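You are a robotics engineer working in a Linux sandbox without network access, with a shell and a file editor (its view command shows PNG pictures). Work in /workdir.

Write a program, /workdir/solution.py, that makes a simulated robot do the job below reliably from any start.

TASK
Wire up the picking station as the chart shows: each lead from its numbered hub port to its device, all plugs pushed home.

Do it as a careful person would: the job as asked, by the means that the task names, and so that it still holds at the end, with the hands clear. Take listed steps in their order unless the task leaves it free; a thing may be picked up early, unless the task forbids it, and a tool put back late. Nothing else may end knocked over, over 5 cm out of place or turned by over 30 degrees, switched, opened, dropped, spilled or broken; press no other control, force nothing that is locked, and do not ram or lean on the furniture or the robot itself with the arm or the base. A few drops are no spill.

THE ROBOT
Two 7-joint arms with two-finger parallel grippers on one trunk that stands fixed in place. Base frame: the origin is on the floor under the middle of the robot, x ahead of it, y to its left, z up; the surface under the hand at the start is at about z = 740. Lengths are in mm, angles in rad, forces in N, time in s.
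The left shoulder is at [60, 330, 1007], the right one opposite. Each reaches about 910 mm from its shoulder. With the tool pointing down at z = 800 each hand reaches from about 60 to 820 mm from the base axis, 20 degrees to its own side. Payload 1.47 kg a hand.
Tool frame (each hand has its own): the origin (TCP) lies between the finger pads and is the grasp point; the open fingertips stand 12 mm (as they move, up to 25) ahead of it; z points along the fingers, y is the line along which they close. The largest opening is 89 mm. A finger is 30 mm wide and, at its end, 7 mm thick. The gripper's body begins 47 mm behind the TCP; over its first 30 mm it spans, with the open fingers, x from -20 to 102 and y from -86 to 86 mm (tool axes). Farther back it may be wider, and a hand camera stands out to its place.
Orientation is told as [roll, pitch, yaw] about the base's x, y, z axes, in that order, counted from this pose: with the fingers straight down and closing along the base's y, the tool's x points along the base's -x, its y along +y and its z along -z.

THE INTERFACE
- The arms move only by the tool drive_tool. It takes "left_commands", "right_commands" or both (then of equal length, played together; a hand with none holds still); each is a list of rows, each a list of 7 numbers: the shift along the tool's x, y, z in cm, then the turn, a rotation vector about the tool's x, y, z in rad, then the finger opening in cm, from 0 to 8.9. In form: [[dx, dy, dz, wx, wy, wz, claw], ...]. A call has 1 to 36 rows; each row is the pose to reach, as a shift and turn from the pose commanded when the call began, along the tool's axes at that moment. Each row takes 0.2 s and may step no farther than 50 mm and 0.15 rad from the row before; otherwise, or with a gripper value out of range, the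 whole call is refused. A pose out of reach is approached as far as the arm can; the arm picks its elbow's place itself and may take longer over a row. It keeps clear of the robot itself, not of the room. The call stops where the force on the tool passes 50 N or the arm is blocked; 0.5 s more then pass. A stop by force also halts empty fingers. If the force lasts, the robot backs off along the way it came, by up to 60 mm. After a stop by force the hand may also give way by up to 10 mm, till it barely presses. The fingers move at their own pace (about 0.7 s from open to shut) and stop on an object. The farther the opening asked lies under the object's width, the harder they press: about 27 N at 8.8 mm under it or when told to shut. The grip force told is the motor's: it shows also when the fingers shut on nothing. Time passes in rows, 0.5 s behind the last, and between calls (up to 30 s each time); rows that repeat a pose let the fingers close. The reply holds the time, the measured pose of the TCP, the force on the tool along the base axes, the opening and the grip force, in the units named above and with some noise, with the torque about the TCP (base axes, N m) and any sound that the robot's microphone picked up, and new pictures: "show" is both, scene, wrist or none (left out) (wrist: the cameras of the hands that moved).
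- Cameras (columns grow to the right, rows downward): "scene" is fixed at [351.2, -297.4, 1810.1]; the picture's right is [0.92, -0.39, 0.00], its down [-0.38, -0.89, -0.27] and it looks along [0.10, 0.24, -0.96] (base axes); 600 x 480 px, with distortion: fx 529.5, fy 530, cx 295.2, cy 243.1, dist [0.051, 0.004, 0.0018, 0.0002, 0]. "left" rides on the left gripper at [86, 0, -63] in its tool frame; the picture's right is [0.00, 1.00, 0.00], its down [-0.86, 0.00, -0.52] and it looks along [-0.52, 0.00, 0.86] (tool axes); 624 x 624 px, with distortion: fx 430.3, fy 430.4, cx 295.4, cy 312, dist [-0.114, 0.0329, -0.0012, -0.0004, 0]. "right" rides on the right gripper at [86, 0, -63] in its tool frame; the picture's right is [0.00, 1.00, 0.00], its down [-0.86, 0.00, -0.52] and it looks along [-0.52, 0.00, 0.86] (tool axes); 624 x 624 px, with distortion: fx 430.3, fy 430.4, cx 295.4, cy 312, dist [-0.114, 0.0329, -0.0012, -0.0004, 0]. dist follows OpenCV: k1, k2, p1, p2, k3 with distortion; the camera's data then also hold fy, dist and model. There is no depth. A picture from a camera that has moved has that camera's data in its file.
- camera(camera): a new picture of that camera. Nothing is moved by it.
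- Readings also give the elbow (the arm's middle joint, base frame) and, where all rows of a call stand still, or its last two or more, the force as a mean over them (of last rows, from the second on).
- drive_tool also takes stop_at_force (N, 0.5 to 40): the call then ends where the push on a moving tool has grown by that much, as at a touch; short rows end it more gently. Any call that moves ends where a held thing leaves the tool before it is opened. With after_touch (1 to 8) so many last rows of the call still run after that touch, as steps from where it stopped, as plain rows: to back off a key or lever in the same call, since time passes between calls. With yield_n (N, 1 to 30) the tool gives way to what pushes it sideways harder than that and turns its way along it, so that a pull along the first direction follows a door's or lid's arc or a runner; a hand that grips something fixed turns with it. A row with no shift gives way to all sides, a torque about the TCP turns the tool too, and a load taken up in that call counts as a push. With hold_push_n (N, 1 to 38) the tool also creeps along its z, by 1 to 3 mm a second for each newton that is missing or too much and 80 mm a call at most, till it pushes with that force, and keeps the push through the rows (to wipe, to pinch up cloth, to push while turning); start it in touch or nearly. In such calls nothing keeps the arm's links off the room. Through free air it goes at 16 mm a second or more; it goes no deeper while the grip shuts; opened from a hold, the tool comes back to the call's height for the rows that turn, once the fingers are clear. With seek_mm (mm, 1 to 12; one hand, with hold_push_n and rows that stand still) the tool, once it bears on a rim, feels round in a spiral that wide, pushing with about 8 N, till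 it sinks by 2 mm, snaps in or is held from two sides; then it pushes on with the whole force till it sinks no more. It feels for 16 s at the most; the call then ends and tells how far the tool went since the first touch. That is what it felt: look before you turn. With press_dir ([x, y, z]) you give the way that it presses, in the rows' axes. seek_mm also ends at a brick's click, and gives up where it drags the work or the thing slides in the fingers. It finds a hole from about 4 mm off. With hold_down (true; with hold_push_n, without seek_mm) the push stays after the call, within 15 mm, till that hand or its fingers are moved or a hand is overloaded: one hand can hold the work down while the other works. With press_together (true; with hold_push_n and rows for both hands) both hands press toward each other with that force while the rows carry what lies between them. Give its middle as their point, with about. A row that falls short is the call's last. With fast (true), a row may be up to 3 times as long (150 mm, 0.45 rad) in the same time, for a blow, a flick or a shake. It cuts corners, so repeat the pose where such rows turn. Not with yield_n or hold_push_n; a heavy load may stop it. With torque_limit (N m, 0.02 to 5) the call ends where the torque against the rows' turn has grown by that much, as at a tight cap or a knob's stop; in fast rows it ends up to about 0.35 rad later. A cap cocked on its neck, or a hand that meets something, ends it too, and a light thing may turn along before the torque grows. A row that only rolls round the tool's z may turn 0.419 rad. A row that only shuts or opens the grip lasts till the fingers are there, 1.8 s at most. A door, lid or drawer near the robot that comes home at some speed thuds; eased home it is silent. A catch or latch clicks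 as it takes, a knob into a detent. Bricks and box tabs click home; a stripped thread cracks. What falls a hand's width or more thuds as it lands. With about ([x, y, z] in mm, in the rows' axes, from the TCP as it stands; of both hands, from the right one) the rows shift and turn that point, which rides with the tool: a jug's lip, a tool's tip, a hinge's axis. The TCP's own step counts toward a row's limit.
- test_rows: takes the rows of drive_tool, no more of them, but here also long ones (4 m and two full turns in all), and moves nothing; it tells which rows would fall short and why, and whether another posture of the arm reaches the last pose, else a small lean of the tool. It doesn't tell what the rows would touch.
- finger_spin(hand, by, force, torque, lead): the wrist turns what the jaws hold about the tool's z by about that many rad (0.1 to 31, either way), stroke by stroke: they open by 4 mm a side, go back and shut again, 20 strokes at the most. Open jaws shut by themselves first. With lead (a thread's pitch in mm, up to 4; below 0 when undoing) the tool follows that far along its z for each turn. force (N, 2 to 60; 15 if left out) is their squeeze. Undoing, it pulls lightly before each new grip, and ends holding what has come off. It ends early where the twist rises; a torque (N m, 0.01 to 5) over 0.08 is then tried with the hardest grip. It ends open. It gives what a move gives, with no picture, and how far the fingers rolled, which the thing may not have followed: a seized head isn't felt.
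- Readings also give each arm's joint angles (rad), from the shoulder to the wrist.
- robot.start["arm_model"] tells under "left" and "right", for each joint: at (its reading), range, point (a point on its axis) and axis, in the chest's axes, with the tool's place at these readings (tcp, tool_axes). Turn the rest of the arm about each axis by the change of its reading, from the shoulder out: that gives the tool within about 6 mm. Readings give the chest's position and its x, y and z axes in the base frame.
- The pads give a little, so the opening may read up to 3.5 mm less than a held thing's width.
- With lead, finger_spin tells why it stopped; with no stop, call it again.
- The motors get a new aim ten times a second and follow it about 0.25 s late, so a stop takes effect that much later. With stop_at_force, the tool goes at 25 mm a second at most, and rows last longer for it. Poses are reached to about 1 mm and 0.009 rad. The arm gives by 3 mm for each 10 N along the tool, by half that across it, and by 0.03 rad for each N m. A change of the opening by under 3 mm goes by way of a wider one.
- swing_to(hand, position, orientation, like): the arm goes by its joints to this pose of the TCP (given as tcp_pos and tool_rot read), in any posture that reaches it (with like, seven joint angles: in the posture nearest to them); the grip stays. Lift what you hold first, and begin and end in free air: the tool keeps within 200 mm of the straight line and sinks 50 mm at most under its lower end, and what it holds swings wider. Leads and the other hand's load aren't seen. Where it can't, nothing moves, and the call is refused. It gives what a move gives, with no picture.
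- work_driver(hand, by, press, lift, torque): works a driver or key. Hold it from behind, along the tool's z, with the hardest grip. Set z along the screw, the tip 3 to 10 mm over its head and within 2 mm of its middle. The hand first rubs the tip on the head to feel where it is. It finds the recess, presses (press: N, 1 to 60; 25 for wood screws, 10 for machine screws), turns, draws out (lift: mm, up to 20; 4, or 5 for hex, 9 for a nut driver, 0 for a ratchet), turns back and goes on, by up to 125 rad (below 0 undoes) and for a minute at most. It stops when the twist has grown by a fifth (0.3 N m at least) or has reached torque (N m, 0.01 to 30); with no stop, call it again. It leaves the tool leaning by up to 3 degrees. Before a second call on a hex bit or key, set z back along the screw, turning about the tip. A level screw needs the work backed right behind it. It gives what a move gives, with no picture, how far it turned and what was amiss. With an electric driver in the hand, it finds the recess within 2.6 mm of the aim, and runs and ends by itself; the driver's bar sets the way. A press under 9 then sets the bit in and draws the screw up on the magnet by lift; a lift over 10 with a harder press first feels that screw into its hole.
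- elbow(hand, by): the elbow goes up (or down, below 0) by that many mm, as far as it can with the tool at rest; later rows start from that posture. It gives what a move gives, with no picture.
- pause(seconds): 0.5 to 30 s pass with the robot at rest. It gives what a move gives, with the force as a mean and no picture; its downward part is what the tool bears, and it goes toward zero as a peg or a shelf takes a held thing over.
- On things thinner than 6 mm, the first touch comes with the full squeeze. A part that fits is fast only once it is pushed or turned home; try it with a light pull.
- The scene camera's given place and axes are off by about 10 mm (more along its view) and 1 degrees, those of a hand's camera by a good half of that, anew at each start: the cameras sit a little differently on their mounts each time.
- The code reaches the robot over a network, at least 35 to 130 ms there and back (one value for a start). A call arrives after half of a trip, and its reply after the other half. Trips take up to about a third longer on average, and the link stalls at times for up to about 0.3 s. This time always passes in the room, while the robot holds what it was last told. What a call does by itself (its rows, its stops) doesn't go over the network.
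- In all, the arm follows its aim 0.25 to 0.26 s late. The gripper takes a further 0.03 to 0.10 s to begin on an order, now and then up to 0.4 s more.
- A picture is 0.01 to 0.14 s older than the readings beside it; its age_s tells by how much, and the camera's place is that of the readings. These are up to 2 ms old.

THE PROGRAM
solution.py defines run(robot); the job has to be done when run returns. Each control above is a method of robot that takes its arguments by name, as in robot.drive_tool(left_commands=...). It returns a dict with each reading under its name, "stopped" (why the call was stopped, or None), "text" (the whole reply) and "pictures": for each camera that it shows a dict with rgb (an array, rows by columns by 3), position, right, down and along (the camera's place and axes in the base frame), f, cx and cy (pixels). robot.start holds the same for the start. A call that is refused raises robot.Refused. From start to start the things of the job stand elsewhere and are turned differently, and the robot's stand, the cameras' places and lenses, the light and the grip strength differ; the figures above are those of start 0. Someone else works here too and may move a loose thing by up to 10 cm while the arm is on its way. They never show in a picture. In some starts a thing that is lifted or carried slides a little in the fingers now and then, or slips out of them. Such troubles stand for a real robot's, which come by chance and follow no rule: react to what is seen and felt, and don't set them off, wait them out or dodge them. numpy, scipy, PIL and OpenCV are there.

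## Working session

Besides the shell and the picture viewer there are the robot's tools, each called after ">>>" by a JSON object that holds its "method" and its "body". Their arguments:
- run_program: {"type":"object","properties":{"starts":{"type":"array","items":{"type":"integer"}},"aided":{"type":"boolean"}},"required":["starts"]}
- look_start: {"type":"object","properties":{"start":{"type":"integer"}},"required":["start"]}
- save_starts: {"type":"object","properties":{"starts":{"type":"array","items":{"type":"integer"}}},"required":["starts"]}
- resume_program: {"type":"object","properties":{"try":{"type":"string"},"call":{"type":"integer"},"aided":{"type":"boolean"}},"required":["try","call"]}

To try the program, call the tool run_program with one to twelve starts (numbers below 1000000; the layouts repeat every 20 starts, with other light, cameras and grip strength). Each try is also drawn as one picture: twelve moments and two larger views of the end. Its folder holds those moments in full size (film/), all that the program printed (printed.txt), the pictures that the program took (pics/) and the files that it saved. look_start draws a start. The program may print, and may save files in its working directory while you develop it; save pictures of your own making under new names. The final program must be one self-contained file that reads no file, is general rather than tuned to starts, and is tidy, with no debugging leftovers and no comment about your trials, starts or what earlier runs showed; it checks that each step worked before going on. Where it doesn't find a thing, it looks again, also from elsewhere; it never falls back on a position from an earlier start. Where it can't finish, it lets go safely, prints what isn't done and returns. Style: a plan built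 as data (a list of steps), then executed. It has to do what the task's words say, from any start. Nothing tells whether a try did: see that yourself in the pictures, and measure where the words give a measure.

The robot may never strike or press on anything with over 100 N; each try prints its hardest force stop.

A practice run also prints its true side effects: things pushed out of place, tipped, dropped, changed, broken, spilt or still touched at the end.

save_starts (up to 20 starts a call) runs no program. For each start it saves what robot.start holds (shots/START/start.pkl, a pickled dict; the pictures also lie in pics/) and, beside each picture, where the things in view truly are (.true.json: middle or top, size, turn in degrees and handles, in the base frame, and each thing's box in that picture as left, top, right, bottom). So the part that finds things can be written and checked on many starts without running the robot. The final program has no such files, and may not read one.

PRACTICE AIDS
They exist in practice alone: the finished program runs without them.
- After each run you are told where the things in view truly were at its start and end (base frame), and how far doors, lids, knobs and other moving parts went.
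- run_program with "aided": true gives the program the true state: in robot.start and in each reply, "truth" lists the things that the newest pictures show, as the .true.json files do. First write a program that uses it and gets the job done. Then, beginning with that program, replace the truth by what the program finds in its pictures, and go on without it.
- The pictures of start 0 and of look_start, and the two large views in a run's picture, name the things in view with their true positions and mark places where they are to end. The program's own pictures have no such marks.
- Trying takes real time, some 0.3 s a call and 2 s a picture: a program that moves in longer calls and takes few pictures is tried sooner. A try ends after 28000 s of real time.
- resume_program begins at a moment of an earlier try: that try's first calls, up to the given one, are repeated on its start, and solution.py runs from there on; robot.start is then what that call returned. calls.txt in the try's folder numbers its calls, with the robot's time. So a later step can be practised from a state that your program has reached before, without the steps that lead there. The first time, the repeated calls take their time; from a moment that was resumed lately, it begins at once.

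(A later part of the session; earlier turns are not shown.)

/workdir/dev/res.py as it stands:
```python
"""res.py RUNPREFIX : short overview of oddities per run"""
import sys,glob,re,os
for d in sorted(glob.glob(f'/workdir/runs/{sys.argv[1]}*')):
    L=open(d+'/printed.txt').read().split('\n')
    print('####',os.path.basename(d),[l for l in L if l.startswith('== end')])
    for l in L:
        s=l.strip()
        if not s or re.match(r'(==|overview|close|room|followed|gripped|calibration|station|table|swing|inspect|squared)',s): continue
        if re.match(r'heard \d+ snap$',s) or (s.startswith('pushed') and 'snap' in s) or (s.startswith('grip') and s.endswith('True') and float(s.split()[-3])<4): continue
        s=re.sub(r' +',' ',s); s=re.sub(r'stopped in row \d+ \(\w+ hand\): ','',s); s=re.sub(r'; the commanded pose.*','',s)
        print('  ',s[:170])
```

>>> {"method": "run_program", "body": {"starts": [120,122,123,126,127,128,130,133]}}

```text
start 120: the program ran to its end; ended at 721 s after 258 calls; force stops 0; side effects: none; picture: runs/030_start120/film.png
truly, at the start (base frame, mm): blue lead middle [385.0, 320.0, 742.0]; blue plug middle [417.0, 203.0, 746.0], turned -154.0 degrees; blue plug middle [457.0, 223.0, 746.0], turned -154.0 degrees; red lead middle [603.0, 245.0, 742.0]; red plug middle [570.0, 129.0, 746.0], turned 175.0 degrees; red plug middle [614.0, 125.0, 746.0], turned 175.0 degrees; green lead middle [483.0, 78.0, 742.0]; green plug middle [397.0, -10.0, 746.0], turned 146.0 degrees; green plug middle [434.0, -34.0, 746.0], turned 146.0 degrees; orange lead middle [530.0, -128.0, 742.0]; orange plug middle [508.0, -29.0, 746.0], turned 7.0 degrees; orange plug middle [552.0, -23.0, 746.0], turned 7.0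 degrees; white lead middle [416.0, -407.0, 742.0]; white plug middle [377.0, -290.0, 746.0], turned 8.0 degrees; white plug middle [421.0, -284.0, 746.0], turned 8.0 degrees; yellow lead middle [584.0, -311.0, 742.0]
truly, at the end (base frame, mm): blue lead middle [552.0, 176.0, 768.0]; blue plug middle [630.0, 19.0, 785.0], turned -90.0 degrees; blue plug middle [630.0, 335.0, 785.0], turned -90.0 degrees; red lead middle [523.0, 163.0, 759.0]; red plug middle [631.0, 66.0, 785.0], turned -91.0 degrees; red plug middle [631.0, 245.0, 785.0], turned -90.0 degrees; green lead middle [522.0, 68.0, 762.0]; green plug middle [632.0, -27.0, 785.0], turned -90.0 degrees; green plug middle [632.0, 155.0, 785.0], turned -90.0 degrees; orange lead middle [528.0, -181.0, 760.0]; orange plug middle [631.0, -119.0, 785.0], turned -90.0 degrees; orange plug middle [631.0, -255.0, 785.0], turned -90.0 degrees; white lead middle [537.0, -209.0, 767.0]; white plug middle [633.0, -73.0, 785.0], turned -90.0 degrees; white plug middle [633.0, -345.0, 785.0], turned -90.0 degrees; yellow lead middle [538.0, -300.0, 762.0]
d [ 0.56  0.4  -0.36  0.    0.    0.  ] 17.3 [ 0.04 -0.03  0.31]
   heard 195 snap
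  pushed [ 0.85 -0.53  0.1  -0.01 -0.01 -0.  ] [-0.3  0.1 -0.6] snap True
== make_room ('blue',) call 197 t 541.0
  room #198 gr[-246.4, 41.6, 6.5]r0.00p0.00h-125m0.15 gr[-210.2, 18.1, 6.5]r0.00p0.00h-120m0.17
== wire ('blue', ('HUB 2', 'BIN CAMERA')) call 198 t 542.8
  overview #199 bl[-226.5, 245.8, 6.5]r0.00p0.00h-100m0.16
  close #202 bl[-225.9, 245.1, 6.5]r0.00p0.00h-98m0.12
  followed 202 {} 8.4
  grip HUB 2 left sides (-6.5, 0) 27.0 [419.02 202.24 767.56   0.     0.     1.43] 1.02 2.93 True
  gripped [ 0.28 -0.14 -0.16  0.    0.    0.01] 16.6 [-0.06  0.14  0.05]
   heard 212 snap
  pushed [ 0.93 -0.74 -0.2  -0.   -0.    0.  ] [-1.5  0.1 -1.1] snap True
== make_room ('green',) call 214 t 588.7
  room #215 
== wire ('green', ('HUB 3', 'ARM LINK')) call 215 t 590.2
  overview #216 gr[-210.4, 18.2, 6.5]r0.00p0.00h-121m0.14 gr[-246.1, 42.1, 6.5]r0.00p0.00h-125m0.16
  close #220 gr[-210.6, 16.7, 6.5]r0.00p0.00h-119m0.10 gr[-247.0, 40.3, 6.5]r0.00p0.00h-124m0.17
  followed 220 {'red': [170, 305], 'blue': [200, 249]} 24.1
  grip ARM LINK left sides (-6.5, 0) 22 [436.43 -27.09 767.56   0.     0.     1.06] 2.32 4.05 True
  gripped [-0.63 -0.01 -0.26  0.   -0.01 -0.01] 17.4 [ 0.12 -0.23  0.26]
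   heard 231 snap
  pushed [ 2.54 -0.45  0.1  -0.01 -0.01 -0.  ] [-1.2  0.2 -0.4] snap True
  overview #235 gr[-214.7, 77.7, 6.5]r0.00p0.00h-100m0.22
  close #239 gr[-214.4, 77.7, 6.5]r0.00p0.00h-97m0.13
  followed 239 {'red': [248, 322]} 18.8
  grip HUB 3 left sides (-6.5, 0) 27.0 [430.26  34.61 767.56   0.     0.     1.44] 1.33 3.32 True
  gripped [-0.26  0.29  0.34  0.    0.   -0.  ] 16.8 [0.04 0.19 0.14]
   heard 248 snap
  pushed [ 1.01 -0.26  0.2   0.   -0.01  0.  ] [-1.4 -0.9  0. ] snap True
== inspect () call 250 t 697.0
  inspect {'BIN CAMERA': np.float64(0.25), 'GRIPPER DRIVE': np.float64(0.0), 'ARM LINK': np.float64(0.0)} 251
  inspect {'HUB 1': np.float64(0.0), 'HUB 2': np.float64(0.0), 'HUB 3': np.float64(-0.25)} 252
  swing left [ 378.2   507.8  1080.2    -0.      0.      3.14] [ 0.88 -0.85 -0.89  2.05 -0.63  1.68  0.12]
  inspect {'HUB 6': np.float64(-0.5), 'HUB 5': np.float64(-0.5), 'HUB 4': np.float64(-0.25)} 255
  inspect {'SIGNAL LAMP': np.float64(-1.0), 'FORCE SENSOR': np.float64(-1.0), 'WRIST CAMERA': np.float64(-0.5)} 256
== inspect () call 256 t 715.0
== inspect () call 256 t 715.0
== inspect () call 256 t 715.0
== park () call 256 t 715.0
== end () call 258 t 721.2

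start 122: the program ran to its end; ended at 857 s after 295 calls; force stops 0; side effects: none; picture: runs/030_start122/film.png
truly, at the start (base frame, mm): blue lead middle [384.0, 213.0, 742.0]; blue plug middle [333.0, 104.0, 746.0], turned 166.0 degrees; blue plug middle [375.0, 93.0, 746.0], turned 166.0 degrees; red lead middle [525.0, 328.0, 742.0]; red plug middle [522.0, 208.0, 746.0], turned -171.0 degrees; red plug middle [565.0, 215.0, 746.0], turned -171.0 degrees; green lead middle [321.0, -30.0, 742.0]; green plug middle [348.0, -149.0, 746.0], turned -157.0 degrees; green plug middle [389.0, -132.0, 746.0], turned -157.0 degrees; orange lead middle [510.0, -66.0, 742.0]; orange plug middle [516.0, 54.0, 746.0], turned -13.0 degrees; orange plug middle [559.0, 44.0, 746.0], turned -13.0 degrees; white lead middle [387.0, -421.0, 742.0]; white plug middle [347.0, -305.0, 746.0], turned 9.0 degrees; white plug middle [390.0, -298.0, 746.0], turned 9.0 degrees; yellow lead middle [547.0, -447.0, 742.0]
truly, at the end (base frame, mm): blue lead middle [500.0, 177.0, 772.0]; blue plug middle [580.0, 19.0, 785.0], turned -90.0 degrees; blue plug middle [580.0, 335.0, 785.0], turned -90.0 degrees; red lead middle [472.0, 156.0, 761.0]; red plug middle [581.0, 65.0, 785.0], turned -90.0 degrees; red plug middle [581.0, 245.0, 785.0], turned -90.0 degrees; green lead middle [489.0, 67.0, 767.0]; green plug middle [582.0, 155.0, 785.0], turned -90.0 degrees; green plug middle [582.0, -27.0, 785.0], turned -90.0 degrees; orange lead middle [467.0, -187.0, 762.0]; orange plug middle [581.0, -119.0, 785.0], turned -90.0 degrees; orange plug middle [581.0, -255.0, 785.0], turned -90.0 degrees; white lead middle [486.0, -209.0, 769.0]; white plug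 middle [583.0, -73.0, 785.0], turned -90.0 degrees; white plug middle [583.0, -345.0, 785.0], turned -90.0 degrees; yellow lead middle [488.0, -299.0, 763.0]
3
  swing left [ 380.9   509.6  1080.2     0.      0.      3.14] [ 0.39 -0.52 -0.68  2.08 -0.32  1.49 -0.2 ]
  overview #229 gr[-219.8, -84.0, 6.5]r0.00p0.00h-81m0.13 gr[-245.7, -97.6, 6.5]r0.00p0.00h-69m0.15
  close #232 gr[-220.6, -84.6, 6.5]r0.00p0.00h-79m0.11 gr[-247.3, -97.9, 6.5]r0.00p0.00h-67m0.13
  followed 232 {} 13.9
  grip ARM LINK left sides (-6.5, 0) 22 [ 376.82 -122.48  771.07    0.2     0.17    1.77] 3.14 4.72 True
  gripped [-0.32 -0.42  0.33 -0.   -0.   -0.  ] 17.7 [-0.32 -0.25  1.34]
  pushed [-9.62 -0.88  0.07 -0.   -0.01  0.  ] [ 2.2 -0.4 -1.3] None True
  sought [-2.42 -1.28  2.97 -0.02 -0.11  0.01] [-10.75   0.33   2.59] None stopped in row 3 (left hand): it sank and bears again, or is held from two sides; the commanded pose is now the measured one
green lead: the plug did not go into ARM LINK
  overview #253 gr[-229.5, -85.6, 6.5]r0.00p0.00h-91m0.26
  overview #254 gr[-229.2, -88.8, 6.5]r0.00p0.00h-89m0.26
  overview #255 gr[-229.6, -79.8, 6.5]r0.00p0.00h-90m0.29 gr[-229.6, -63.2, 6.5]r0.00p0.00h-92m0.43
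  close #258 gr[-220.3, -85.0, 18.7]r0.04p0.05h-87m0.22
  followed 259 {} 10.1
  grip HUB 3 right sides (-6.5, 0) 27.0 [ 373.96 -129.01  782.86    0.     -0.05    1.63] 1.71 3.77 True
  gripped [-0.46 -0.29  0.54 -0.   -0.    0.  ] 16.7 [-0.28  0.04  0.03]
   heard 268 snap
  pushed [-0.81  0.43 -1.02  0.01 -0.01  0.  ] [ 0.  -1.5 -0.6] snap True
  overview #271 gr[-219.8, -85.5, 6.5]r0.00p0.00h-90m0.17
  close #274 gr[-220.3, -85.5, 6.5]r0.00p0.00h-89m0.13
  followed 274 {} 8.6
  grip ARM LINK left sides (-6.5, 0) 27.0 [ 374.08 -128.25  767.56    0.      0.      1.6 ] 1.6 4.06 True
  swing right [ 381.4  -507.1  1080.7    -0.      0.     -3.14] [-2.05  1.04  2.24  2.01 -0.78  1.83  0.27]
  gripped [0.42 0.45 0.54 0.   0.   0.  ] 17.1 [-0.06 -0.1  -0.04]
   heard 286 snap
  pushed [-1.02 -0.51  0.2  -0.   -0.01 -0.  ] [-1.2  0.1 -0.1] snap True
== inspect () call 288 t 838.6
  inspect {'BIN CAMERA': np.float64(0.0), 'GRIPPER DRIVE': np.float64(0.0), 'ARM LINK': np.float64(0.0)} 289
  inspect {'HUB 1': np.float64(-0.5), 'HUB 2': np.float64(-0.5), 'HUB 3': np.float64(-0.75)} 290
  inspect {'HUB 6': np.float64(-0.5), 'HUB 5': np.float64(-0.5), 'HUB 4': np.float64(-0.5)} 292
  inspect {'SIGNAL LAMP': np.float64(-0.75), 'FORCE SENSOR': np.float64(-0.75), 'WRIST CAMERA': np.float64(-0.75)} 293
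== inspect () call 293 t 850.8
== inspect () call 293 t 850.8
== inspect () call 293 t 850.8
== park () call 293 t 850.8
== end () call 295 t 856.8

start 123: the program ran to its end; ended at 880 s after 309 calls; force stops 0; side effects: none; picture: runs/030_start123/film.png
truly, at the start (base frame, mm): blue lead middle [436.0, 347.0, 744.0]; blue plug middle [364.0, 250.0, 747.0], turned 152.0 degrees; blue plug middle [405.0, 230.0, 746.0], turned 156.0 degrees; red lead middle [489.0, 405.0, 742.0]; red plug middle [499.0, 282.0, 746.0], turned -164.0 degrees; red plug middle [541.0, 299.0, 746.0], turned -163.0 degrees; green lead middle [360.0, 182.0, 742.0]; green plug middle [331.0, 63.0, 746.0], turned 177.0 degrees; green plug middle [375.0, 61.0, 746.0], turned 177.0 degrees; orange lead middle [504.0, 26.0, 742.0]; orange plug middle [534.0, 142.0, 746.0], turned -25.0 degrees; orange plug middle [574.0, 124.0, 746.0], turned -25.0 degrees; white lead middle [393.0, -187.0, 742.0]; white plug middle [346.0, -73.0, 746.0], turned 12.0 degrees; white plug middle [389.0, -63.0, 746.0], turned 12.0 degrees; yellow lead middle [430.0, -295.0, 743.0]
truly, at the end (base frame, mm): blue lead middle [500.0, 277.0, 769.0]; blue plug middle [580.0, 119.0, 785.0], turned -90.0 degrees; blue plug middle [580.0, 435.0, 785.0], turned -89.0 degrees; red lead middle [490.0, 255.0, 763.0]; red plug middle [581.0, 345.0, 785.0], turned -90.0 degrees; red plug middle [581.0, 165.0, 785.0], turned -90.0 degrees; green lead middle [471.0, 165.0, 763.0]; green plug middle [582.0, 73.0, 785.0], turned -90.0 degrees; green plug middle [582.0, 255.0, 785.0], turned -90.0 degrees; orange lead middle [467.0, -87.0, 761.0]; orange plug middle [580.0, -19.0,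 785.0], turned -90.0 degrees; white lead middle [486.0, -108.0, 768.0]; white plug middle [583.0, 27.0, 784.0], turned -90.0 degrees; white plug middle [583.0, -245.0, 785.0], turned -90.0 degrees; yellow lead middle [488.0, -200.0, 763.0]; yellow plug middle [581.0, -335.0, 785.0], turned -90.0 degrees
 269.3  767.73   0.     0.     2.  ] 1.16 2.74 True
  gripped [-0.35  0.1   0.27 -0.   -0.01 -0.  ] 17.2 [0.24 0.08 0.18]
   heard 253 snap
  pushed [ 0.18  0.27  0.1   0.   -0.01  0.  ] [-1.4  0.2 -1.3] snap True
== make_room ('blue',) call 255 t 714.6
  room #256 gr[-217.7, 13.1, 6.5]r0.00p0.00h-95m0.18 gr[-261.5, 15.1, 6.5]r0.00p0.00h-98m0.19
== wire ('blue', ('HUB 2', 'BIN CAMERA')) call 256 t 716.4
  overview #257 bl[-228.7, 199.1, 6.5]r0.00p0.00h-102m0.15
  close #260 bl[-229.6, 199.4, 6.5]r0.00p0.00h-102m0.12
  followed 260 {} 8.9
  grip HUB 2 left sides (-6.5, 0) 27.0 [366.83 255.46 770.53   0.     0.     1.36] 0.94 2.56 True
  gripped [ 0.27 -0.16 -0.33  0.    0.   -0.  ] 17.1 [0.07 0.   0.11]
   heard 269 snap
  pushed [-1.07 -0.08  0.3  -0.   -0.01 -0.  ] [-0.8  1.1 -0.1] snap True
== make_room ('green',) call 271 t 760.1
  room #272 
== wire ('green', ('HUB 3', 'ARM LINK')) call 272 t 762.1
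  overview #273 gr[-262.1, 14.9, 6.5]r0.00p0.00h-96m0.18 gr[-218.2, 13.0, 6.5]r0.00p0.00h-95m0.18
  close #276 gr[-219.6, 12.4, 6.5]r0.00p0.00h-92m0.13 gr[-263.6, 14.5, 6.5]r0.00p0.00h-94m0.15
  followed 276 {} 14.9
  grip ARM LINK left sides (-6.5, 0) 27.0 [376.2   68.67 767.73   0.     0.     1.53] 1.11 2.62 True
  gripped [-0.2   0.03 -0.33  0.    0.   -0.01] 16.7 [0.14 0.09 0.33]
   heard 284 snap
  pushed [-0.32  0.   -0.    0.   -0.01 -0.  ] [-2.3 -0.8  1. ] snap True
  swing left [ 378.7   509.5  1079.2     0.      0.01    3.14] [ 2.04  0.44 -2.68  2.1   0.2   1.44 -0.7 ]
  overview #289 gr[-260.7, 15.2, 6.5]r0.00p0.00h-102m0.19
  close #292 gr[-262.1, 14.7, 6.5]r0.00p0.00h-99m0.14
  followed 292 {} 9.5
  grip HUB 3 left sides (-6.5, 0) 27.0 [334.42  70.79 767.73   0.     0.     1.41] 1.01 2.69 True
  gripped [ 0.08  0.21 -0.53 -0.01  0.    0.  ] 17.1 [-0.01 -0.24  0.04]
   heard 300 snap
  pushed [-0.46 -0.37  0.1  -0.01 -0.   -0.  ] [-2.7  0.4  0.4] snap True
== inspect () call 302 t 859.6
  inspect {'BIN CAMERA': np.float64(-0.75), 'GRIPPER DRIVE': np.float64(-1.0), 'ARM LINK': np.float64(-1.25)} 303
  inspect {'HUB 1': np.float64(-0.75), 'HUB 2': np.float64(-0.75), 'HUB 3': np.float64(-1.0)} 304
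  inspect {'HUB 6': np.float64(-0.5), 'HUB 5': np.float64(-0.5), 'HUB 4': np.float64(0.25)} 306
  inspect {'SIGNAL LAMP': np.float64(0.0), 'FORCE SENSOR': np.float64(0.0), 'WRIST CAMERA': np.float64(0.25)} 307
== inspect () call 307 t 873.1
== inspect () call 307 t 873.1
== inspect () call 307 t 873.1
== park () call 307 t 873.1
== end () call 309 t 880.4

start 126: the program ran to its end; ended at 810 s after 293 calls; force stops 0; side effects: none; picture: runs/030_start126/film.png
truly, at the start (base frame, mm): blue lead middle [292.0, 169.0, 744.0]; blue plug middle [233.0, 60.0, 746.0], turned 158.0 degrees; blue plug middle [260.0, 60.0, 746.0], turned 153.0 degrees; red lead middle [353.0, 234.0, 743.0]; red plug middle [335.0, 115.0, 747.0], turned 180.0 degrees; red plug middle [372.0, 116.0, 746.0], turned 180.0 degrees; green lead middle [230.0, -113.0, 742.0]; green plug middle [249.0, -234.0, 746.0], turned -161.0 degrees; green plug middle [291.0, -220.0, 746.0], turned -161.0 degrees; orange lead middle [332.0, -197.0, 742.0]; orange plug middle [333.0, -74.0, 746.0], turned -26.0 degrees; orange plug middle [373.0, -93.0, 746.0], turned -26.0 degrees; white lead middle [312.0, -444.0, 742.0]; white plug middle [266.0, -329.0, 746.0], turned 11.0 degrees; white plug middle [310.0, -321.0, 746.0], turned 11.0 degrees; yellow lead middle [422.0, -388.0, 742.0]
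truly, at the end (base frame, mm): blue lead middle [412.0, 121.0, 772.0]; blue plug middle [480.0, -31.0, 785.0], turned -90.0 degrees; blue plug middle [480.0, 285.0, 785.0], turned -90.0 degrees; red lead middle [402.0, 128.0, 763.0]; red plug middle [481.0, 16.0, 785.0], turned -91.0 degrees; red plug middle [481.0, 195.0, 785.0], turned -90.0 degrees; green lead middle [371.0, 17.0, 763.0]; green plug middle [483.0, -77.0, 785.0], turned -90.0 degrees; green plug middle [482.0, 105.0, 785.0], turned -90.0 degrees; orange lead middle [370.0, -253.0, 761.0]; orange plug middle [480.0, -169.0, 785.0], turned -90.0 degrees; orange plug middle [481.0, -305.0, 785.0], turned -90.0 degrees; white lead middle [386.0, -259.0, 768.0]; white plug middle [483.0, -123.0, 785.0], turned -90.0 degrees; white plug middle [483.0, -395.0, 785.0], turned -90.0 degrees; yellow lead middle [388.0, -355.0, 763.0]
.47 -0.54 -0.33 -0.01 -0.    0.  ] 17.0 [ 0.   -0.11  0.19]
   heard 230 snap
  pushed [ 0.43 -0.03 -0.1  -0.01 -0.01 -0.  ] [-18.15   4.82   8.07] snap True
== make_room ('blue',) call 232 t 626.0
  room #233 gr[-171.3, -3.6, 6.5]r0.00p0.00h-37m0.15
== wire ('blue', ('HUB 2', 'BIN CAMERA')) call 233 t 627.8
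  overview #234 bl[-261.1, 81.3, 6.5]r0.00p0.00h-143m0.15
  close #239 bl[-261.8, 82.7, 6.5]r0.00p0.00h-141m0.08
  followed 239 {'red': [239]} 31.9
  grip HUB 2 left sides (-6.5, 0) 27.0 [238.51 -13.17 767.73   0.     0.     0.68] 1.04 2.63 True
  gripped [ 0.09  0.57 -0.43 -0.01 -0.   -0.  ] 17.3 [-0.02  0.    0.08]
   heard 249 snap
  pushed [-1.09 -0.65 -0.5  -0.01 -0.01 -0.  ] [-1.1  0.1 -0.8] snap True
== make_room ('green',) call 251 t 686.2
  room #252 
== wire ('green', ('HUB 3', 'ARM LINK')) call 252 t 687.8
  swing left [ 376.3   510.3  1078.3     0.      0.      3.14] [ 0.64 -0.67 -0.82  2.08 -0.47  1.56 -0.05]
  overview #256 gr[-171.3, -2.5, 6.5]r0.00p0.00h-33m0.12 gr[-245.4, -123.1, 6.5]r0.00p0.00h-64m0.18
  close #259 gr[-171.2, -2.9, 6.5]r0.00p0.00h-33m0.12
  followed 259 {} 10.3
  grip ARM LINK right sides (-6.5, 0) 27.0 [318.67 -99.36 767.73   0.     0.     2.56] 0.9 2.67 True
  gripped [-0.37  0.86 -0.23  0.    0.   -0.  ] 17.1 [ 0.23 -0.12  0.18]
   heard 268 snap
  pushed [ 1.34  0.31 -0.    0.   -0.02  0.  ] [-13.65  -4.16   2.65] snap False
  clings [479.8  106.1  826.8   -0.     0.    -3.14] [-5.  -0.1  2.9]
  give way [-5.  -0.1  2.9]
  overview #273 gr[-220.7, -62.5, 6.5]r0.00p0.00h-104m0.17
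  close #276 gr[-221.4, -63.4, 6.5]r0.00p0.00h-102m0.11
  followed 276 {} 20.2
  grip HUB 3 right sides (-6.5, 0) 27.0 [ 275.29 -157.    767.73    0.      0.      1.37] 0.67 2.06 True
  gripped [-0.59  0.3  -0.13  0.    0.   -0.  ] 17.2 [-0.16 -0.28  0.06]
   heard 283 snap
  pushed [-1.11  0.04  0.2   0.   -0.01  0.  ] [-1.  -0.1  0.2] snap True
== inspect () call 285 t 788.0
  inspect {'BIN CAMERA': np.float64(-0.75), 'GRIPPER DRIVE': np.float64(-0.5), 'ARM LINK': np.float64(-0.5)} 287
  inspect {'HUB 1': np.float64(-1.0), 'HUB 2': np.float64(-0.5), 'HUB 3': np.float64(-1.0)} 289
  inspect {'HUB 6': np.float64(-0.75), 'HUB 5': np.float64(-0.5), 'HUB 4': np.float64(-0.75)} 290
  inspect {'SIGNAL LAMP': np.float64(-0.75), 'FORCE SENSOR': np.float64(-0.75), 'WRIST CAMERA': np.float64(-1.0)} 291
== inspect () call 291 t 804.2
== inspect () call 291 t 804.2
== inspect () call 291 t 804.2
== park () call 291 t 804.2
== end () call 293 t 809.9

start 127: the program ran to its end; ended at 699 s after 232 calls; force stops 0; side effects: none; picture: runs/030_start127/film.png
truly, at the start (base frame, mm): blue lead middle [295.0, 205.0, 742.0]; blue plug middle [240.0, 97.0, 746.0], turned 164.0 degrees; blue plug middle [283.0, 85.0, 746.0], turned 164.0 degrees; red lead middle [454.0, 235.0, 742.0]; red plug middle [405.0, 127.0, 746.0], turned 162.0 degrees; red plug middle [447.0, 113.0, 746.0], turned 162.0 degrees; green lead middle [223.0, -67.0, 742.0]; green plug middle [235.0, -189.0, 746.0], turned -164.0 degrees; green plug middle [277.0, -177.0, 746.0], turned -165.0 degrees; orange lead middle [327.0, -131.0, 742.0]; orange plug middle [327.0, -11.0, 746.0], turned -10.0 degrees; orange plug middle [370.0, -18.0, 746.0], turned -10.0 degrees; white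 lead middle [296.0, -383.0, 742.0]; white plug middle [264.0, -264.0, 746.0], turned 4.0 degrees; white plug middle [308.0, -261.0, 746.0], turned 4.0 degrees; yellow lead middle [448.0, -414.0, 742.0]
truly, at the end (base frame, mm): blue lead middle [400.0, 127.0, 772.0]; blue plug middle [481.0, -31.0, 785.0], turned -90.0 degrees; blue plug middle [480.0, 285.0, 785.0], turned -90.0 degrees; red lead middle [372.0, 102.0, 761.0]; red plug middle [481.0, 15.0, 785.0], turned -90.0 degrees; red plug middle [481.0, 195.0, 785.0], turned -90.0 degrees; green lead middle [371.0, 16.0, 764.0]; green plug middle [483.0, -77.0, 785.0], turned -90.0 degrees; green plug middle [482.0, 105.0, 785.0], turned -90.0 degrees; orange lead middle [367.0, -237.0, 762.0]; orange plug middle [481.0, -169.0, 785.0], turned -90.0 degrees; orange plug middle [481.0, -305.0, 785.0], turned -90.0 degrees; white lead middle [386.0, -259.0, 769.0]; white plug middle [483.0, -123.0, 785.0], turned -90.0 degrees; white plug middle [483.0, -395.0, 785.0], turned -90.0 degrees; yellow lead middle [388.0, -349.0, 763.0]
    1.86] 0.97 2.46 True
  gripped [ 0.13 -0.06  0.12  0.   -0.    0.01] 17.2 [-0.27 -0.18  0.17]
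   heard 175 snap
  pushed [-0.39 -0.61  0.2   0.01 -0.01 -0.  ] [-3.4 -1.  -0.7] snap True
== make_room ('blue',) call 177 t 521.0
  room #178 gr[-257.8, -88.0, 6.5]r0.00p0.00h-78m0.26 gr[-216.5, -76.0, 6.5]r0.00p0.00h-80m0.27
== wire ('blue', ('HUB 2', 'BIN CAMERA')) call 178 t 522.9
  overview #179 bl[-253.4, 199.2, 6.5]r0.00p0.00h-103m0.20
  close #182 bl[-253.4, 199.4, 6.5]r0.00p0.00h-99m0.13
  followed 182 {} 10.0
  grip HUB 2 left sides (-6.5, 0) 27.0 [241.85 106.71 767.68   0.     0.     1.41] 0.71 2.3 True
  gripped [-0.45  0.29  0.12  0.   -0.    0.01] 16.5 [ 0.11 -0.09 -0.09]
   heard 189 snap
  pushed [-0.4  -0.83  0.2  -0.01 -0.01 -0.  ] [-0.8 -1.  -1. ] snap True
== make_room ('green',) call 191 t 566.1
  room #192 
== wire ('green', ('HUB 3', 'ARM LINK')) call 192 t 567.7
  swing left [ 380.    510.8  1079.9     0.      0.      3.14] [ 0.45 -0.55 -0.72  2.07 -0.35  1.5  -0.17]
  overview #196 gr[-218.0, -75.6, 6.5]r0.00p0.00h-77m0.15 gr[-259.9, -87.3, 6.5]r0.00p0.00h-77m0.18
  close #199 gr[-218.4, -75.3, 6.5]r0.00p0.00h-75m0.12 gr[-260.3, -87.6, 6.5]r0.00p0.00h-75m0.12
  followed 199 {} 12.3
  grip ARM LINK right sides (-6.5, 0) 27.0 [ 274.23 -168.23  767.68    0.      0.      1.84] 0.64 2.41 True
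  gripped [-0.03  0.03  0.32  0.01 -0.   -0.  ] 17.2 [-0.06 -0.27  0.05]
   heard 206 snap
  pushed [-0.72 -0.21 -0.3   0.01 -0.    0.  ] [-2.1 -1.4  0.3] snap True
  overview #209 gr[-238.2, -49.8, 6.5]r0.00p0.00h-102m0.15
  close #212 gr[-238.0, -49.5, 6.5]r0.00p0.00h-102m0.11
  followed 213 {} 13.4
  grip HUB 3 right sides (-6.5, 0) 27.0 [ 257.77 -142.08  767.68    0.      0.     -1.78] 1.16 2.54 True
  gripped [ 0.33 -0.22 -0.08 -0.    0.   -0.  ] 17.3 [0.   0.05 0.06]
   heard 221 snap
  pushed [ 0.32 -0.71 -0.   -0.    0.    0.  ] [-1.9 -1.4  0.8] snap True
== inspect () call 223 t 674.1
  inspect {'BIN CAMERA': np.float64(-1.0), 'GRIPPER DRIVE': np.float64(-1.0), 'ARM LINK': np.float64(-1.0)} 226
  inspect {'HUB 1': np.float64(0.25), 'HUB 2': np.float64(-0.25), 'HUB 3': np.float64(-0.25)} 228
  inspect {'HUB 6': np.float64(0.0), 'HUB 5': np.float64(0.25), 'HUB 4': np.float64(0.0)} 229
  inspect {'SIGNAL LAMP': np.float64(-0.5), 'FORCE SENSOR': np.float64(-0.25), 'WRIST CAMERA': np.float64(0.0)} 230
== inspect () call 230 t 693.4
== inspect () call 230 t 693.4
== inspect () call 230 t 693.4
== park () call 230 t 693.4
== end () call 232 t 699.1

start 128: the program ran to its end; ended at 744 s after 246 calls; force stops 0; side effects: none; picture: runs/030_start128/film.png
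truly, at the start (base frame, mm): blue lead middle [345.0, 163.0, 742.0]; blue plug middle [278.0, 62.0, 746.0], turned 157.0 degrees; blue plug middle [318.0, 45.0, 746.0], turned 157.0 degrees; red lead middle [493.0, 261.0, 742.0]; red plug middle [468.0, 143.0, 746.0], turned 178.0 degrees; red plug middle [512.0, 142.0, 746.0], turned 178.0 degrees; green lead middle [284.0, -83.0, 742.0]; green plug middle [331.0, -197.0, 746.0], turned -147.0 degrees; green plug middle [368.0, -173.0, 746.0], turned -147.0 degrees; orange lead middle [427.0, -74.0, 742.0]; orange plug middle [403.0, 44.0, 746.0], turned 1.0 degrees; orange plug middle [447.0, 45.0, 746.0], turned 1.0 degrees; white lead middle [348.0, -409.0, 742.0]; white plug middle [301.0, -295.0, 746.0], turned 12.0 degrees; white plug middle [344.0, -286.0, 746.0], turned 12.0 degrees; yellow lead middle [456.0, -380.0, 742.0]
truly, at the end (base frame, mm): blue lead middle [450.0, 127.0, 771.0]; blue plug middle [530.0, -31.0, 785.0], turned -90.0 degrees; blue plug middle [530.0, 285.0, 785.0], turned -90.0 degrees; red lead middle [422.0, 106.0, 761.0]; red plug middle [531.0, 15.0, 785.0], turned -90.0 degrees; red plug middle [531.0, 195.0, 785.0], turned -90.0 degrees; green lead middle [421.0, 16.0, 764.0]; green plug middle [533.0, -77.0, 785.0], turned -90.0 degrees; green plug middle [532.0, 105.0, 785.0], turned -90.0 degrees; orange lead middle [418.0, -233.0, 766.0]; orange plug middle [531.0, -169.0, 785.0], turned -90.0 degrees; orange plug middle [530.0, -305.0, 785.0], turned -90.0 degrees; white lead middle [436.0, -261.0, 772.0]; white plug middle [533.0, -123.0, 785.0], turned -90.0 degrees; white plug middle [533.0, -395.0, 785.0], turned -90.0 degrees; yellow lead middle [438.0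, -350.0, 763.0]
0.     0.     1.31] 0.87 2.6 True
  gripped [ 0.23  0.21 -0.15 -0.   -0.   -0.  ] 17.2 [ 0.21 -0.34  0.33]
   heard 189 snap
  pushed [ 0.85  0.55  0.   -0.   -0.01  0.01] [-3.6  0.8  0.7] snap True
== make_room ('green',) call 191 t 571.7
  room #192 
== wire ('green', ('HUB 3', 'ARM LINK')) call 192 t 573.5
  swing left [ 378.8   509.5  1080.      0.      0.      3.14] [ 1.02 -0.97 -0.91  2.03 -0.73  1.78  0.21]
  overview #196 gr[-177.0, -72.1, 6.5]r0.00p0.00h-58m0.20 gr[-213.7, -96.5, 6.5]r0.00p0.00h-60m0.20
  close #199 gr[-214.0, -95.9, 6.5]r0.00p0.00h-58m0.13 gr[-177.2, -72.3, 6.5]r0.00p0.00h-57m0.13
  followed 199 {} 13.6
  grip ARM LINK right boot (-31, 0) 12 [ 350.31 -147.06  766.25    0.      0.      2.15] 1.82 5.82 False
  gripped [-0.21  0.66  0.45  0.    0.    0.  ] 7.7 [0.01 0.04 0.1 ]
  lay aside at [-187.24    7.71    6.5 ] 5.287650238176064 0
  overview #210 gr[-167.4, 3.7, 6.5]r0.00p0.00h-35m0.12 gr[-214.8, -96.9, 6.5]r0.00p0.00h-63m0.18
  close #213 gr[-167.5, 3.9, 6.5]r0.00p0.00h-35m0.11
  followed 213 {} 9.1
  grip ARM LINK right sides (-6.5, 0) 27.0 [371.65 -93.12 767.75   0.     0.     2.53] 1.05 2.93 True
  gripped [-0.45  0.12  0.65  0.01 -0.   -0.  ] 16.6 [-0.12 -0.21 -0.01]
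   heard 220 snap
  pushed [ 1.84  1.16  0.    0.   -0.01  0.  ] [-13.72  -5.65   4.7 ] snap False
  clings [529.9  104.8  824.7   -0.     0.    -3.14] [-0.9 -0.9  0.6]
  overview #224 gr[-215.6, -96.8, 6.5]r0.00p0.00h-64m0.17
  close #227 gr[-215.1, -96.5, 6.5]r0.00p0.00h-60m0.13
  followed 227 {} 14.7
  grip HUB 3 right sides (-6.5, 0) 27.0 [ 326.06 -191.35  767.75    0.      0.      2.09] 0.77 2.3 True
  gripped [ 0.04 -0.25 -0.25  0.    0.   -0.  ] 17.1 [0.07 0.27 0.37]
   heard 234 snap
  pushed [ 3.65  0.78 -0.    0.01 -0.    0.  ] [-11.6   -1.75   4.49] snap False
  clings [529.9  -76.2  824.2    0.     0.    -3.14] [-4.3  0.1  2.5]
  give way [-4.3  0.1  2.5]
== inspect () call 238 t 720.6
  inspect {'BIN CAMERA': np.float64(0.75), 'GRIPPER DRIVE': np.float64(1.0), 'ARM LINK': np.float64(0.75)} 240
  inspect {'HUB 1': np.float64(-1.0), 'HUB 2': np.float64(-1.0), 'HUB 3': np.float64(-1.0)} 242
  inspect {'HUB 6': np.float64(-1.25), 'HUB 5': np.float64(-1.25), 'HUB 4': np.float64(-1.25)} 243
  inspect {'SIGNAL LAMP': np.float64(-0.75), 'FORCE SENSOR': np.float64(-1.25), 'WRIST CAMERA': np.float64(-1.0)} 244
== inspect () call 244 t 738.1
== inspect () call 244 t 738.1
== inspect () call 244 t 738.1
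== park () call 244 t 738.1
== end () call 246 t 744.2

start 130: the program ran to its end; ended at 839 s after 321 calls; force stops 0; side effects: none; picture: runs/030_start130/film.png
truly, at the start (base frame, mm): blue lead middle [396.0, 282.0, 742.0]; blue plug middle [341.0, 175.0, 746.0], turned 163.0 degrees; blue plug middle [383.0, 162.0, 746.0], turned 163.0 degrees; red lead middle [515.0, 245.0, 742.0]; red plug middle [540.0, 127.0, 746.0], turned -158.0 degrees; red plug middle [580.0, 144.0, 746.0], turned -158.0 degrees; green lead middle [377.0, 55.0, 742.0]; green plug middle [347.0, -64.0, 746.0], turned 176.0 degrees; green plug middle [391.0, -67.0, 746.0], turned 176.0 degrees; orange lead middle [533.0, -97.0, 742.0]; orange plug middle [499.0, 19.0, 746.0], turned 6.0 degrees; orange plug middle [543.0, 23.0, 746.0], turned 6.0 degrees; white lead middle [376.0, -369.0, 742.0]; white plug middle [359.0, -247.0, 746.0], turned -2.0 degrees; white plug middle [403.0, -249.0, 746.0], turned -2.0 degrees; yellow lead middle [546.0, -303.0, 742.0]
truly, at the end (base frame, mm): blue lead middle [500.0, 227.0, 772.0]; blue plug middle [580.0, 69.0, 785.0], turned -90.0 degrees; red lead middle [472.0, 205.0, 761.0]; red plug middle [581.0, 115.0, 785.0], turned -90.0 degrees; red plug middle [581.0, 295.0, 785.0], turned -90.0 degrees; green lead middle [471.0, 116.0, 764.0]; green plug middle [582.0, 23.0, 785.0], turned -90.0 degrees; green plug middle [582.0, 205.0, 785.0], turned -90.0 degrees; orange lead middle [468.0, -138.0, 761.0]; orange plug middle [581.0, -69.0, 785.0], turned -90.0 degrees; orange plug middle [581.0, -205.0, 785.0], turned -90.0 degrees; white lead middle [486.0, -159.0, 769.0]; white plug middle [583.0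, -23.0, 785.0], turned -90.0 degrees; white plug middle [583.0, -295.0, 785.0], turned -90.0 degrees; yellow lead middle [488.0, -249.0, 763.0]; yellow plug middle [581.0, -115.0, 785.0], turned -90.0 degrees
     0.     1.98] 1.26 2.88 True
  gripped [ 0.75 -0.11 -0.65 -0.    0.    0.  ] 17.1 [-0.01 -0.08 -0.05]
   heard 249 snap
  pushed [ 0.12 -0.69  0.2   0.   -0.01  0.  ] [-4.6  0.9  2.6] snap True
== make_room ('blue',) call 251 t 647.6
  room #252 gr[-203.8, -65.5, 6.5]r0.00p0.00h-96m0.13 gr[-247.7, -62.3, 6.5]r0.00p0.00h-98m0.15
== wire ('blue', ('HUB 2', 'BIN CAMERA')) call 252 t 649.4
  overview #253 bl[-253.1, 177.7, 6.5]r0.00p0.00h-101m0.18
  close #256 bl[-253.3, 177.3, 6.5]r0.00p0.00h-98m0.13
  followed 256 {} 17.5
  grip HUB 2 left sides (-6.5, 0) 27.0 [341.77 184.64 767.55   0.     0.     1.43] 0.8 2.49 True
  gripped [-0.67 -0.24  0.35  0.    0.    0.  ] 17.2 [-0.06  0.01  0.12]
   heard 269 snap
  pushed [-0.59 -0.94  0.2  -0.01 -0.01 -0.  ] [-0.1  0.2 -0.5] snap True
== make_room ('green',) call 271 t 696.1
  room #272 
== wire ('green', ('HUB 3', 'ARM LINK')) call 272 t 697.7
  overview #275 gr[-204.1, -64.9, 6.5]r0.00p0.00h-96m0.18 gr[-247.9, -61.8, 6.5]r0.00p0.00h-97m0.18
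  close #278 gr[-204.3, -65.3, 6.5]r0.00p0.00h-94m0.12 gr[-248.3, -62.5, 6.5]r0.00p0.00h-94m0.12
  followed 278 {} 13.0
  grip ARM LINK left sides (-6.5, 0) 27.0 [390.15 -58.11 767.55   0.     0.     1.51] 1.45 2.98 True
  gripped [ 0.35 -0.19 -0.35  0.    0.    0.  ] 16.8 [-0.01  0.29 -0.24]
   heard 291 snap
  pushed [ 0.4  -0.62  0.1  -0.   -0.01 -0.  ] [-0.6  0.1  0.6] snap True
  swing left [ 378.5   511.8  1078.7     0.     -0.      3.14] [ 0.42 -0.54 -0.71  2.08 -0.34  1.5  -0.19]
  overview #296 gr[-245.9, -58.3, 6.5]r0.00p0.00h-103m0.15
  close #299 gr[-246.4, -58.9, 6.5]r0.00p0.00h-101m0.11
  followed 301 {} 13.5
  grip HUB 3 left sides (-6.5, 0) 27.0 [348.92 -51.96 767.55   0.     0.     1.39] 1.34 3.1 True
  gripped [-0.62  0.46  0.85  0.    0.   -0.  ] 17.1 [-0.16  0.38  1.1 ]
   heard 312 snap
  pushed [ 0.6  -0.47 -0.2  -0.   -0.   -0.  ] [-1.6  0.  -0.4] snap True
== inspect () call 314 t 818.7
  inspect {'BIN CAMERA': np.float64(-0.5), 'GRIPPER DRIVE': np.float64(-0.5), 'ARM LINK': np.float64(-1.25)} 315
  inspect {'HUB 1': np.float64(-0.75), 'HUB 2': np.float64(-0.75), 'HUB 3': np.float64(-0.75)} 316
  inspect {'HUB 6': np.float64(0.0), 'HUB 5': np.float64(0.0), 'HUB 4': np.float64(0.0)} 318
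  inspect {'SIGNAL LAMP': np.float64(-0.25), 'FORCE SENSOR': np.float64(-0.25), 'WRIST CAMERA': np.float64(-0.25)} 319
== inspect () call 319 t 832.6
== inspect () call 319 t 832.6
== inspect () call 319 t 832.6
== park () call 319 t 832.6
== end () call 321 t 839.0

start 133: the program ran to its end; ended at 886 s after 340 calls; force stops 0; side effects: none; picture: runs/030_start133/film.png
truly, at the start (base frame, mm): blue lead middle [344.0, 272.0, 742.0]; blue plug middle [303.0, 159.0, 746.0], turned 171.0 degrees; blue plug middle [347.0, 152.0, 746.0], turned 171.0 degrees; red lead middle [499.0, 260.0, 742.0]; red plug middle [475.0, 141.0, 746.0], turned 179.0 degrees; red plug middle [519.0, 141.0, 746.0], turned 179.0 degrees; green lead middle [309.0, 32.0, 742.0]; green plug middle [273.0, -85.0, 746.0], turned 173.0 degrees; green plug middle [317.0, -91.0, 746.0], turned 173.0 degrees; orange lead middle [462.0, -144.0, 742.0]; orange plug middle [468.0, -24.0, 746.0], turned -14.0 degrees; orange plug middle [511.0, -34.0, 746.0], turned -13.0 degrees; white lead middle [282.0, -377.0, 742.0]; white plug middle [313.0, -258.0, 746.0], turned -25.0 degrees; white plug middle [353.0, -277.0, 746.0], turned -25.0 degrees; yellow lead middle [503.0, -313.0, 742.0]
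truly, at the end (base frame, mm): blue lead middle [450.0, 177.0, 772.0]; blue plug middle [530.0, 19.0, 785.0], turned -90.0 degrees; blue plug middle [530.0, 335.0, 785.0], turned -90.0 degrees; red lead middle [422.0, 156.0, 761.0]; red plug middle [531.0, 65.0, 785.0], turned -90.0 degrees; red plug middle [531.0, 245.0, 785.0], turned -90.0 degrees; green lead middle [421.0, 66.0, 764.0]; green plug middle [533.0, -27.0, 785.0], turned -90.0 degrees; green plug middle [532.0, 155.0, 785.0], turned -90.0 degrees; orange lead middle [417.0, -187.0, 762.0]; orange plug middle [531.0, -119.0, 785.0], turned -90.0 degrees; orange plug middle [530.0, -254.0, 785.0], turned -90.0 degrees; white lead middle [436.0, -208.0, 769.0]; white plug middle [533.0, -73.0, 785.0], turned -90.0 degrees; white plug middle [533.0, -345.0, 785.0], turned -90.0 degrees; yellow lead middle [438.0, -298.0, 763.0]
ap True
== make_room ('blue',) call 266 t 675.3
  room #267 gr[-271.1, -32.9, 6.5]r0.00p0.00h-101m0.20 gr[-226.7, -37.4, 6.5]r0.00p0.00h-99m0.24
== wire ('blue', ('HUB 2', 'BIN CAMERA')) call 267 t 677.0
  overview #268 bl[-241.8, 208.9, 6.5]r0.00p0.00h-101m0.19
  close #271 bl[-241.0, 209.1, 6.5]r0.00p0.00h-97m0.13
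  followed 271 {} 8.3
  grip HUB 2 left sides (-6.5, 0) 27.0 [303.74 166.31 767.45   0.     0.     1.44] 0.73 2.35 True
  gripped [0.06 0.29 0.05 0.   0.   0.  ] 16.9 [-0.19  0.26  0.4 ]
   heard 283 snap
  pushed [ 0.34 -0.69  0.2  -0.   -0.01 -0.  ] [-0.9 -0.3  0.3] snap True
== make_room ('green',) call 285 t 722.9
  room #286 
== wire ('green', ('HUB 3', 'ARM LINK')) call 286 t 724.4
  swing left [ 378.7   513.7  1082.4     0.      0.      3.14] [ 0.56 -0.6  -0.79  2.06 -0.41  1.54 -0.12]
  overview #290 gr[-228.4, -40.2, 6.5]r0.00p0.00h-100m0.15 gr[-272.0, -34.7, 6.5]r0.00p0.00h-99m0.16
  close #293 gr[-227.8, -39.7, 6.5]r0.00p0.00h-97m0.11 gr[-271.7, -34.9, 6.5]r0.00p0.00h-97m0.14
  followed 293 {} 13.1
  grip ARM LINK left sides (-6.5, 0) 27.0 [316.76 -82.67 767.45   0.     0.     1.45] 1.43 2.85 True
  gripped [ 0.14 -0.93 -0.05 -0.01 -0.01 -0.  ] 17.1 [ 0.03  0.18 -0.12]
   heard 307 snap
  pushed [ 1.29 -0.61 -0.1  -0.01 -0.01 -0.  ] [-0.6 -0.3 -1.3] snap True
  overview #311 gr[-269.6, -32.7, 6.5]r0.00p0.00h-105m0.18
  close #314 gr[-269.3, -32.6, 6.5]r0.00p0.00h-104m0.14
  followed 316 {} 13.0
  grip HUB 3 right sides (-6.5, 0) 27.0 [276.16 -75.78 767.45   0.     0.    -1.82] 1.36 2.97 True
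  gripped [-0.26 -0.22 -0.45 -0.   -0.    0.  ] 16.9 [0.02 0.13 0.09]
  pushed [-10.72   2.72  -1.3   -0.     0.01   0.01] [-1.8 -0.6  0.1] None True
   heard 329 snap
  sought [2.78 0.02 0.   0.   0.04 0.  ] [-8.13 -0.94  0.84] snap stopped in row 3 (right hand): it sank and bears again, or is held from two sides; the commanded pose is now the measured one
== inspect () call 331 t 860.5
  inspect {'BIN CAMERA': np.float64(0.0), 'GRIPPER DRIVE': np.float64(0.0), 'ARM LINK': np.float64(-0.5)} 334
  inspect {'HUB 1': np.float64(-0.75), 'HUB 2': np.float64(-0.5), 'HUB 3': np.float64(-1.0)} 335
  inspect {'HUB 6': np.float64(-0.5), 'HUB 5': np.float64(0.25), 'HUB 4': np.float64(-0.25)} 337
  inspect {'SIGNAL LAMP': np.float64(-0.75), 'FORCE SENSOR': np.float64(-0.5), 'WRIST CAMERA': np.float64(-0.5)} 338
== inspect () call 338 t 879.8
== inspect () call 338 t 879.8
== inspect () call 338 t 879.8
== park () call 338 t 879.8
== end () call 340 t 885.8
```

```bash
cd /workdir/dev; python3 res.py 030
```

```text
#### 030_start120 ['== end () call 258 t 721.2']
   grip GRIPPER DRIVE left ends (4, -19.2) 50 [590.83 123.21 768.04 0. 0.17 3.06] 1.9 5.9 False
   grip HUB 1 left boot (-31, 0) 12 [530.73 159.03 766.06 0. 0. 1.35] 2.6 6.6 False
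   red lead: the fingers did not get down beside the plug
#### 030_start122 ['== end () call 295 t 856.8']
   grip WRIST CAMERA right ends (4, 19.2) 50 [542.35 52.94 765.86 0. 0. -0.24] 1.71 5.71 False
   grip GRIPPER DRIVE left ends (4, -19.2) 50 [544.14 207.59 768.04 0. 0.17 -2.98] 1.67 5.67 False
   pushed [-9.62 -0.88 0.07 -0. -0.01 0. ] [ 2.2 -0.4 -1.3] None True
   sought [-2.42 -1.28 2.97 -0.02 -0.11 0.01] [-10.75 0.33 2.59] None it sank and bears again, or is held from two sides
   green lead: the plug did not go into ARM LINK
#### 030_start123 ['== end () call 309 t 880.4']
   grip SIGNAL LAMP right ends (4, -19.2) 50 [ 497.58 -182.81 766.03 0. 0. -0.33] 4.7 8.7 False
   lay aside at [ -97.97 -240.86 6.5 ] 1.2367233975635918 0
   draw out True
   tug 7.5 right [-89.68 -84.91 25.6 ] [-184.25 -131.7 39.6 ] -2.1216738269837903
   pinched [-0.15 -0.56 0.77 0. -0.01 -0. ] 2.6 [-0.09 -0.05 0.17]
   tugged [ 0.31 -0.74 -0.43 -0. 0. -0. ] 2.6 [ 0.2 -0.2 0.1]
   grip WRIST CAMERA left boot (-31, 0) 12 [492.72 35.33 766.23 0. 0. -2.29] 2.42 6.42 False
   lay aside at [-92.38 -21.76 6.5 ] 0.8493611262491064 0
   lay aside at [-154.9 282.42 6.5 ] 0.002375741996312827 0
   red lead: the left hand did not get to [559.74 345.04 808. 0. 0. -3.14]: the force on the tool changed by as much as was asked
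   grip GRIPPER DRIVE left boot (-31, 0) 12 [491.36 314.65 768.11 0.2 0. 2.19] 2.96 8.46 False
   lay aside at [-88.97 267.03 6.5 ] 5.335586091680654 0
#### 030_start126 ['== end () call 293 t 809.9']
   grip ARM LINK right sides (-6.5, 0) 27.0 [ 287.91 -207.59 770.19 0. 0.17 1.91] 1.12 1.12 False
   lay aside at [-213.83 32.78 6.5 ] 5.055192707095277 0
   grip HUB 5 right sides (8, 0) 27.0 [339.67 -65.33 767.81 0. -0.05 -1.82] 1.56 5.56 False
   lay aside at [-137.81 26.18 6.5 ] 1.3220799773268175 0
   clings [ 480.1 -168.8 821.1 -0. 0. -3.14] [-5.8 -0.3 6.1]
   give way [-5.8 -0.3 6.1]
   grip BIN CAMERA left boot (-31, 0) 12 [274.68 87.18 766.23 0. 0. 1.09] 1.93 5.93 False
   lay aside at [-224.67 139.75 6.5 ] 4.235760009545976 0
   grip GRIPPER DRIVE left ends (4, 19.2) 50 [392.9 148.88 766.03 0. 0. 0.06] 4.43 8.43 False
   lay aside at [-101.48 261.4 6.5 ] 4.774090439506928 0
   clings [479.8 106.1 826.8 -0. 0. -3.14] [-5. -0.1 2.9]
   give way [-5. -0.1 2.9]
#### 030_start127 ['== end () call 232 t 699.1']
   grip SIGNAL LAMP right ends (4, 19.2) 50 [ 425.26 -293. 768.16 0. 0.17 -2.91] 1.22 5.22 False
   grip GRIPPER DRIVE left ends (4, -19.2) 50 [424.83 117.25 768.16 0. 0.17 2.84] 1.4 5.4 False
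#### 030_start128 ['== end () call 246 t 744.2']
   grip GRIPPER DRIVE left ends (4, -19.2) 50 [487.93 137.93 768.23 0. 0.17 3.12] 1.57 5.57 False
   grip ARM LINK right boot (-31, 0) 12 [ 350.31 -147.06 766.25 0. 0. 2.15] 1.82 5.82 False
   lay aside at [-187.24 7.71 6.5 ] 5.287650238176064 0
   clings [529.9 104.8 824.7 -0. 0. -3.14] [-0.9 -0.9 0.6]
   clings [529.9 -76.2 824.2 0. 0. -3.14] [-4.3 0.1 2.5]
   give way [-4.3 0.1 2.5]
#### 030_start130 ['== end () call 321 t 839.0']
   grip SIGNAL LAMP right boot (-31, 0) 12 [ 526.29 -210.88 766.05 0. 0. -0.99] 2.28 6.28 False
   lay aside at [-124.87 -125.88 6.5 ] 2.1549694819786174 0
   grip WRIST CAMERA left ends (4, 19.2) 50 [523.46 26.29 765.85 0. 0. 0.1 ] 1.51 5.51 False
   grip HUB 1 left ends (4, -19.2) 50 [523.67 116.86 765.85 0. 0. 0.39] 1.36 1.36 False
   grip GRIPPER DRIVE left ends (4, -19.2) 50 [557.58 130.22 769.3 0. -0.32 0.4 ] 2.16 6.16 False
#### 030_start133 ['== end () call 340 t 885.8']
   grip SIGNAL LAMP right ends (4, -19.2) 50 [ 509.31 -183.3 767.93 0. 0.17 -2.84] 1.57 5.57 False
   grip HUB 6 right boot (-31, 0) 12 [ 435.16 -228.7 765.95 0. 0. -1.17] 6.51 10.51 False
   yellow lead: the fingers did not get down beside the plug
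   grip HUB 6 right sides (17, 0) 23 [ 434.9 -175.6 769.91 0. -0.17 -1.72] 3.28 7.28 False
   lay aside at [-131.96 -286.84 6.5 ] 1.4219077787069332 0
   grip HUB 5 right sides (-6.5, 0) 27.0 [465.52 -30.49 767.45 0. 0. -1.84] 1.43 1.43 False
   lay aside at [-156.58 25.48 6.5 ] 1.2997312054444612 0
   grip WRIST CAMERA right ends (4, 19.2) 50 [490.8 -24.79 768.23 0.08 0. -0.47] 1.73 5.73 False
   pushed [-2.56 -0.36 -0.99 0. -0.01 -0. ] [ 4.7 1.2 -4.7] None True
   sought [ 3.14 0.44 1.01 0. -0.06 -0.01] [-8.07 -1.29 -0.08] snap it sank and bears again, or is held from two sides
   grip GRIPPER DRIVE left ends (4, -19.2) 50 [495.67 137.63 767.93 0. 0.17 3.13] 1.59 5.59 False
   pushed [-10.72 2.72 -1.3 -0. 0.01 0.01] [-1.8 -0.6 0.1] None True
   sought [2.78 0.02 0. 0. 0.04 0. ] [-8.13 -0.94 0.84] snap it sank and bears again, or is held from two sides
```

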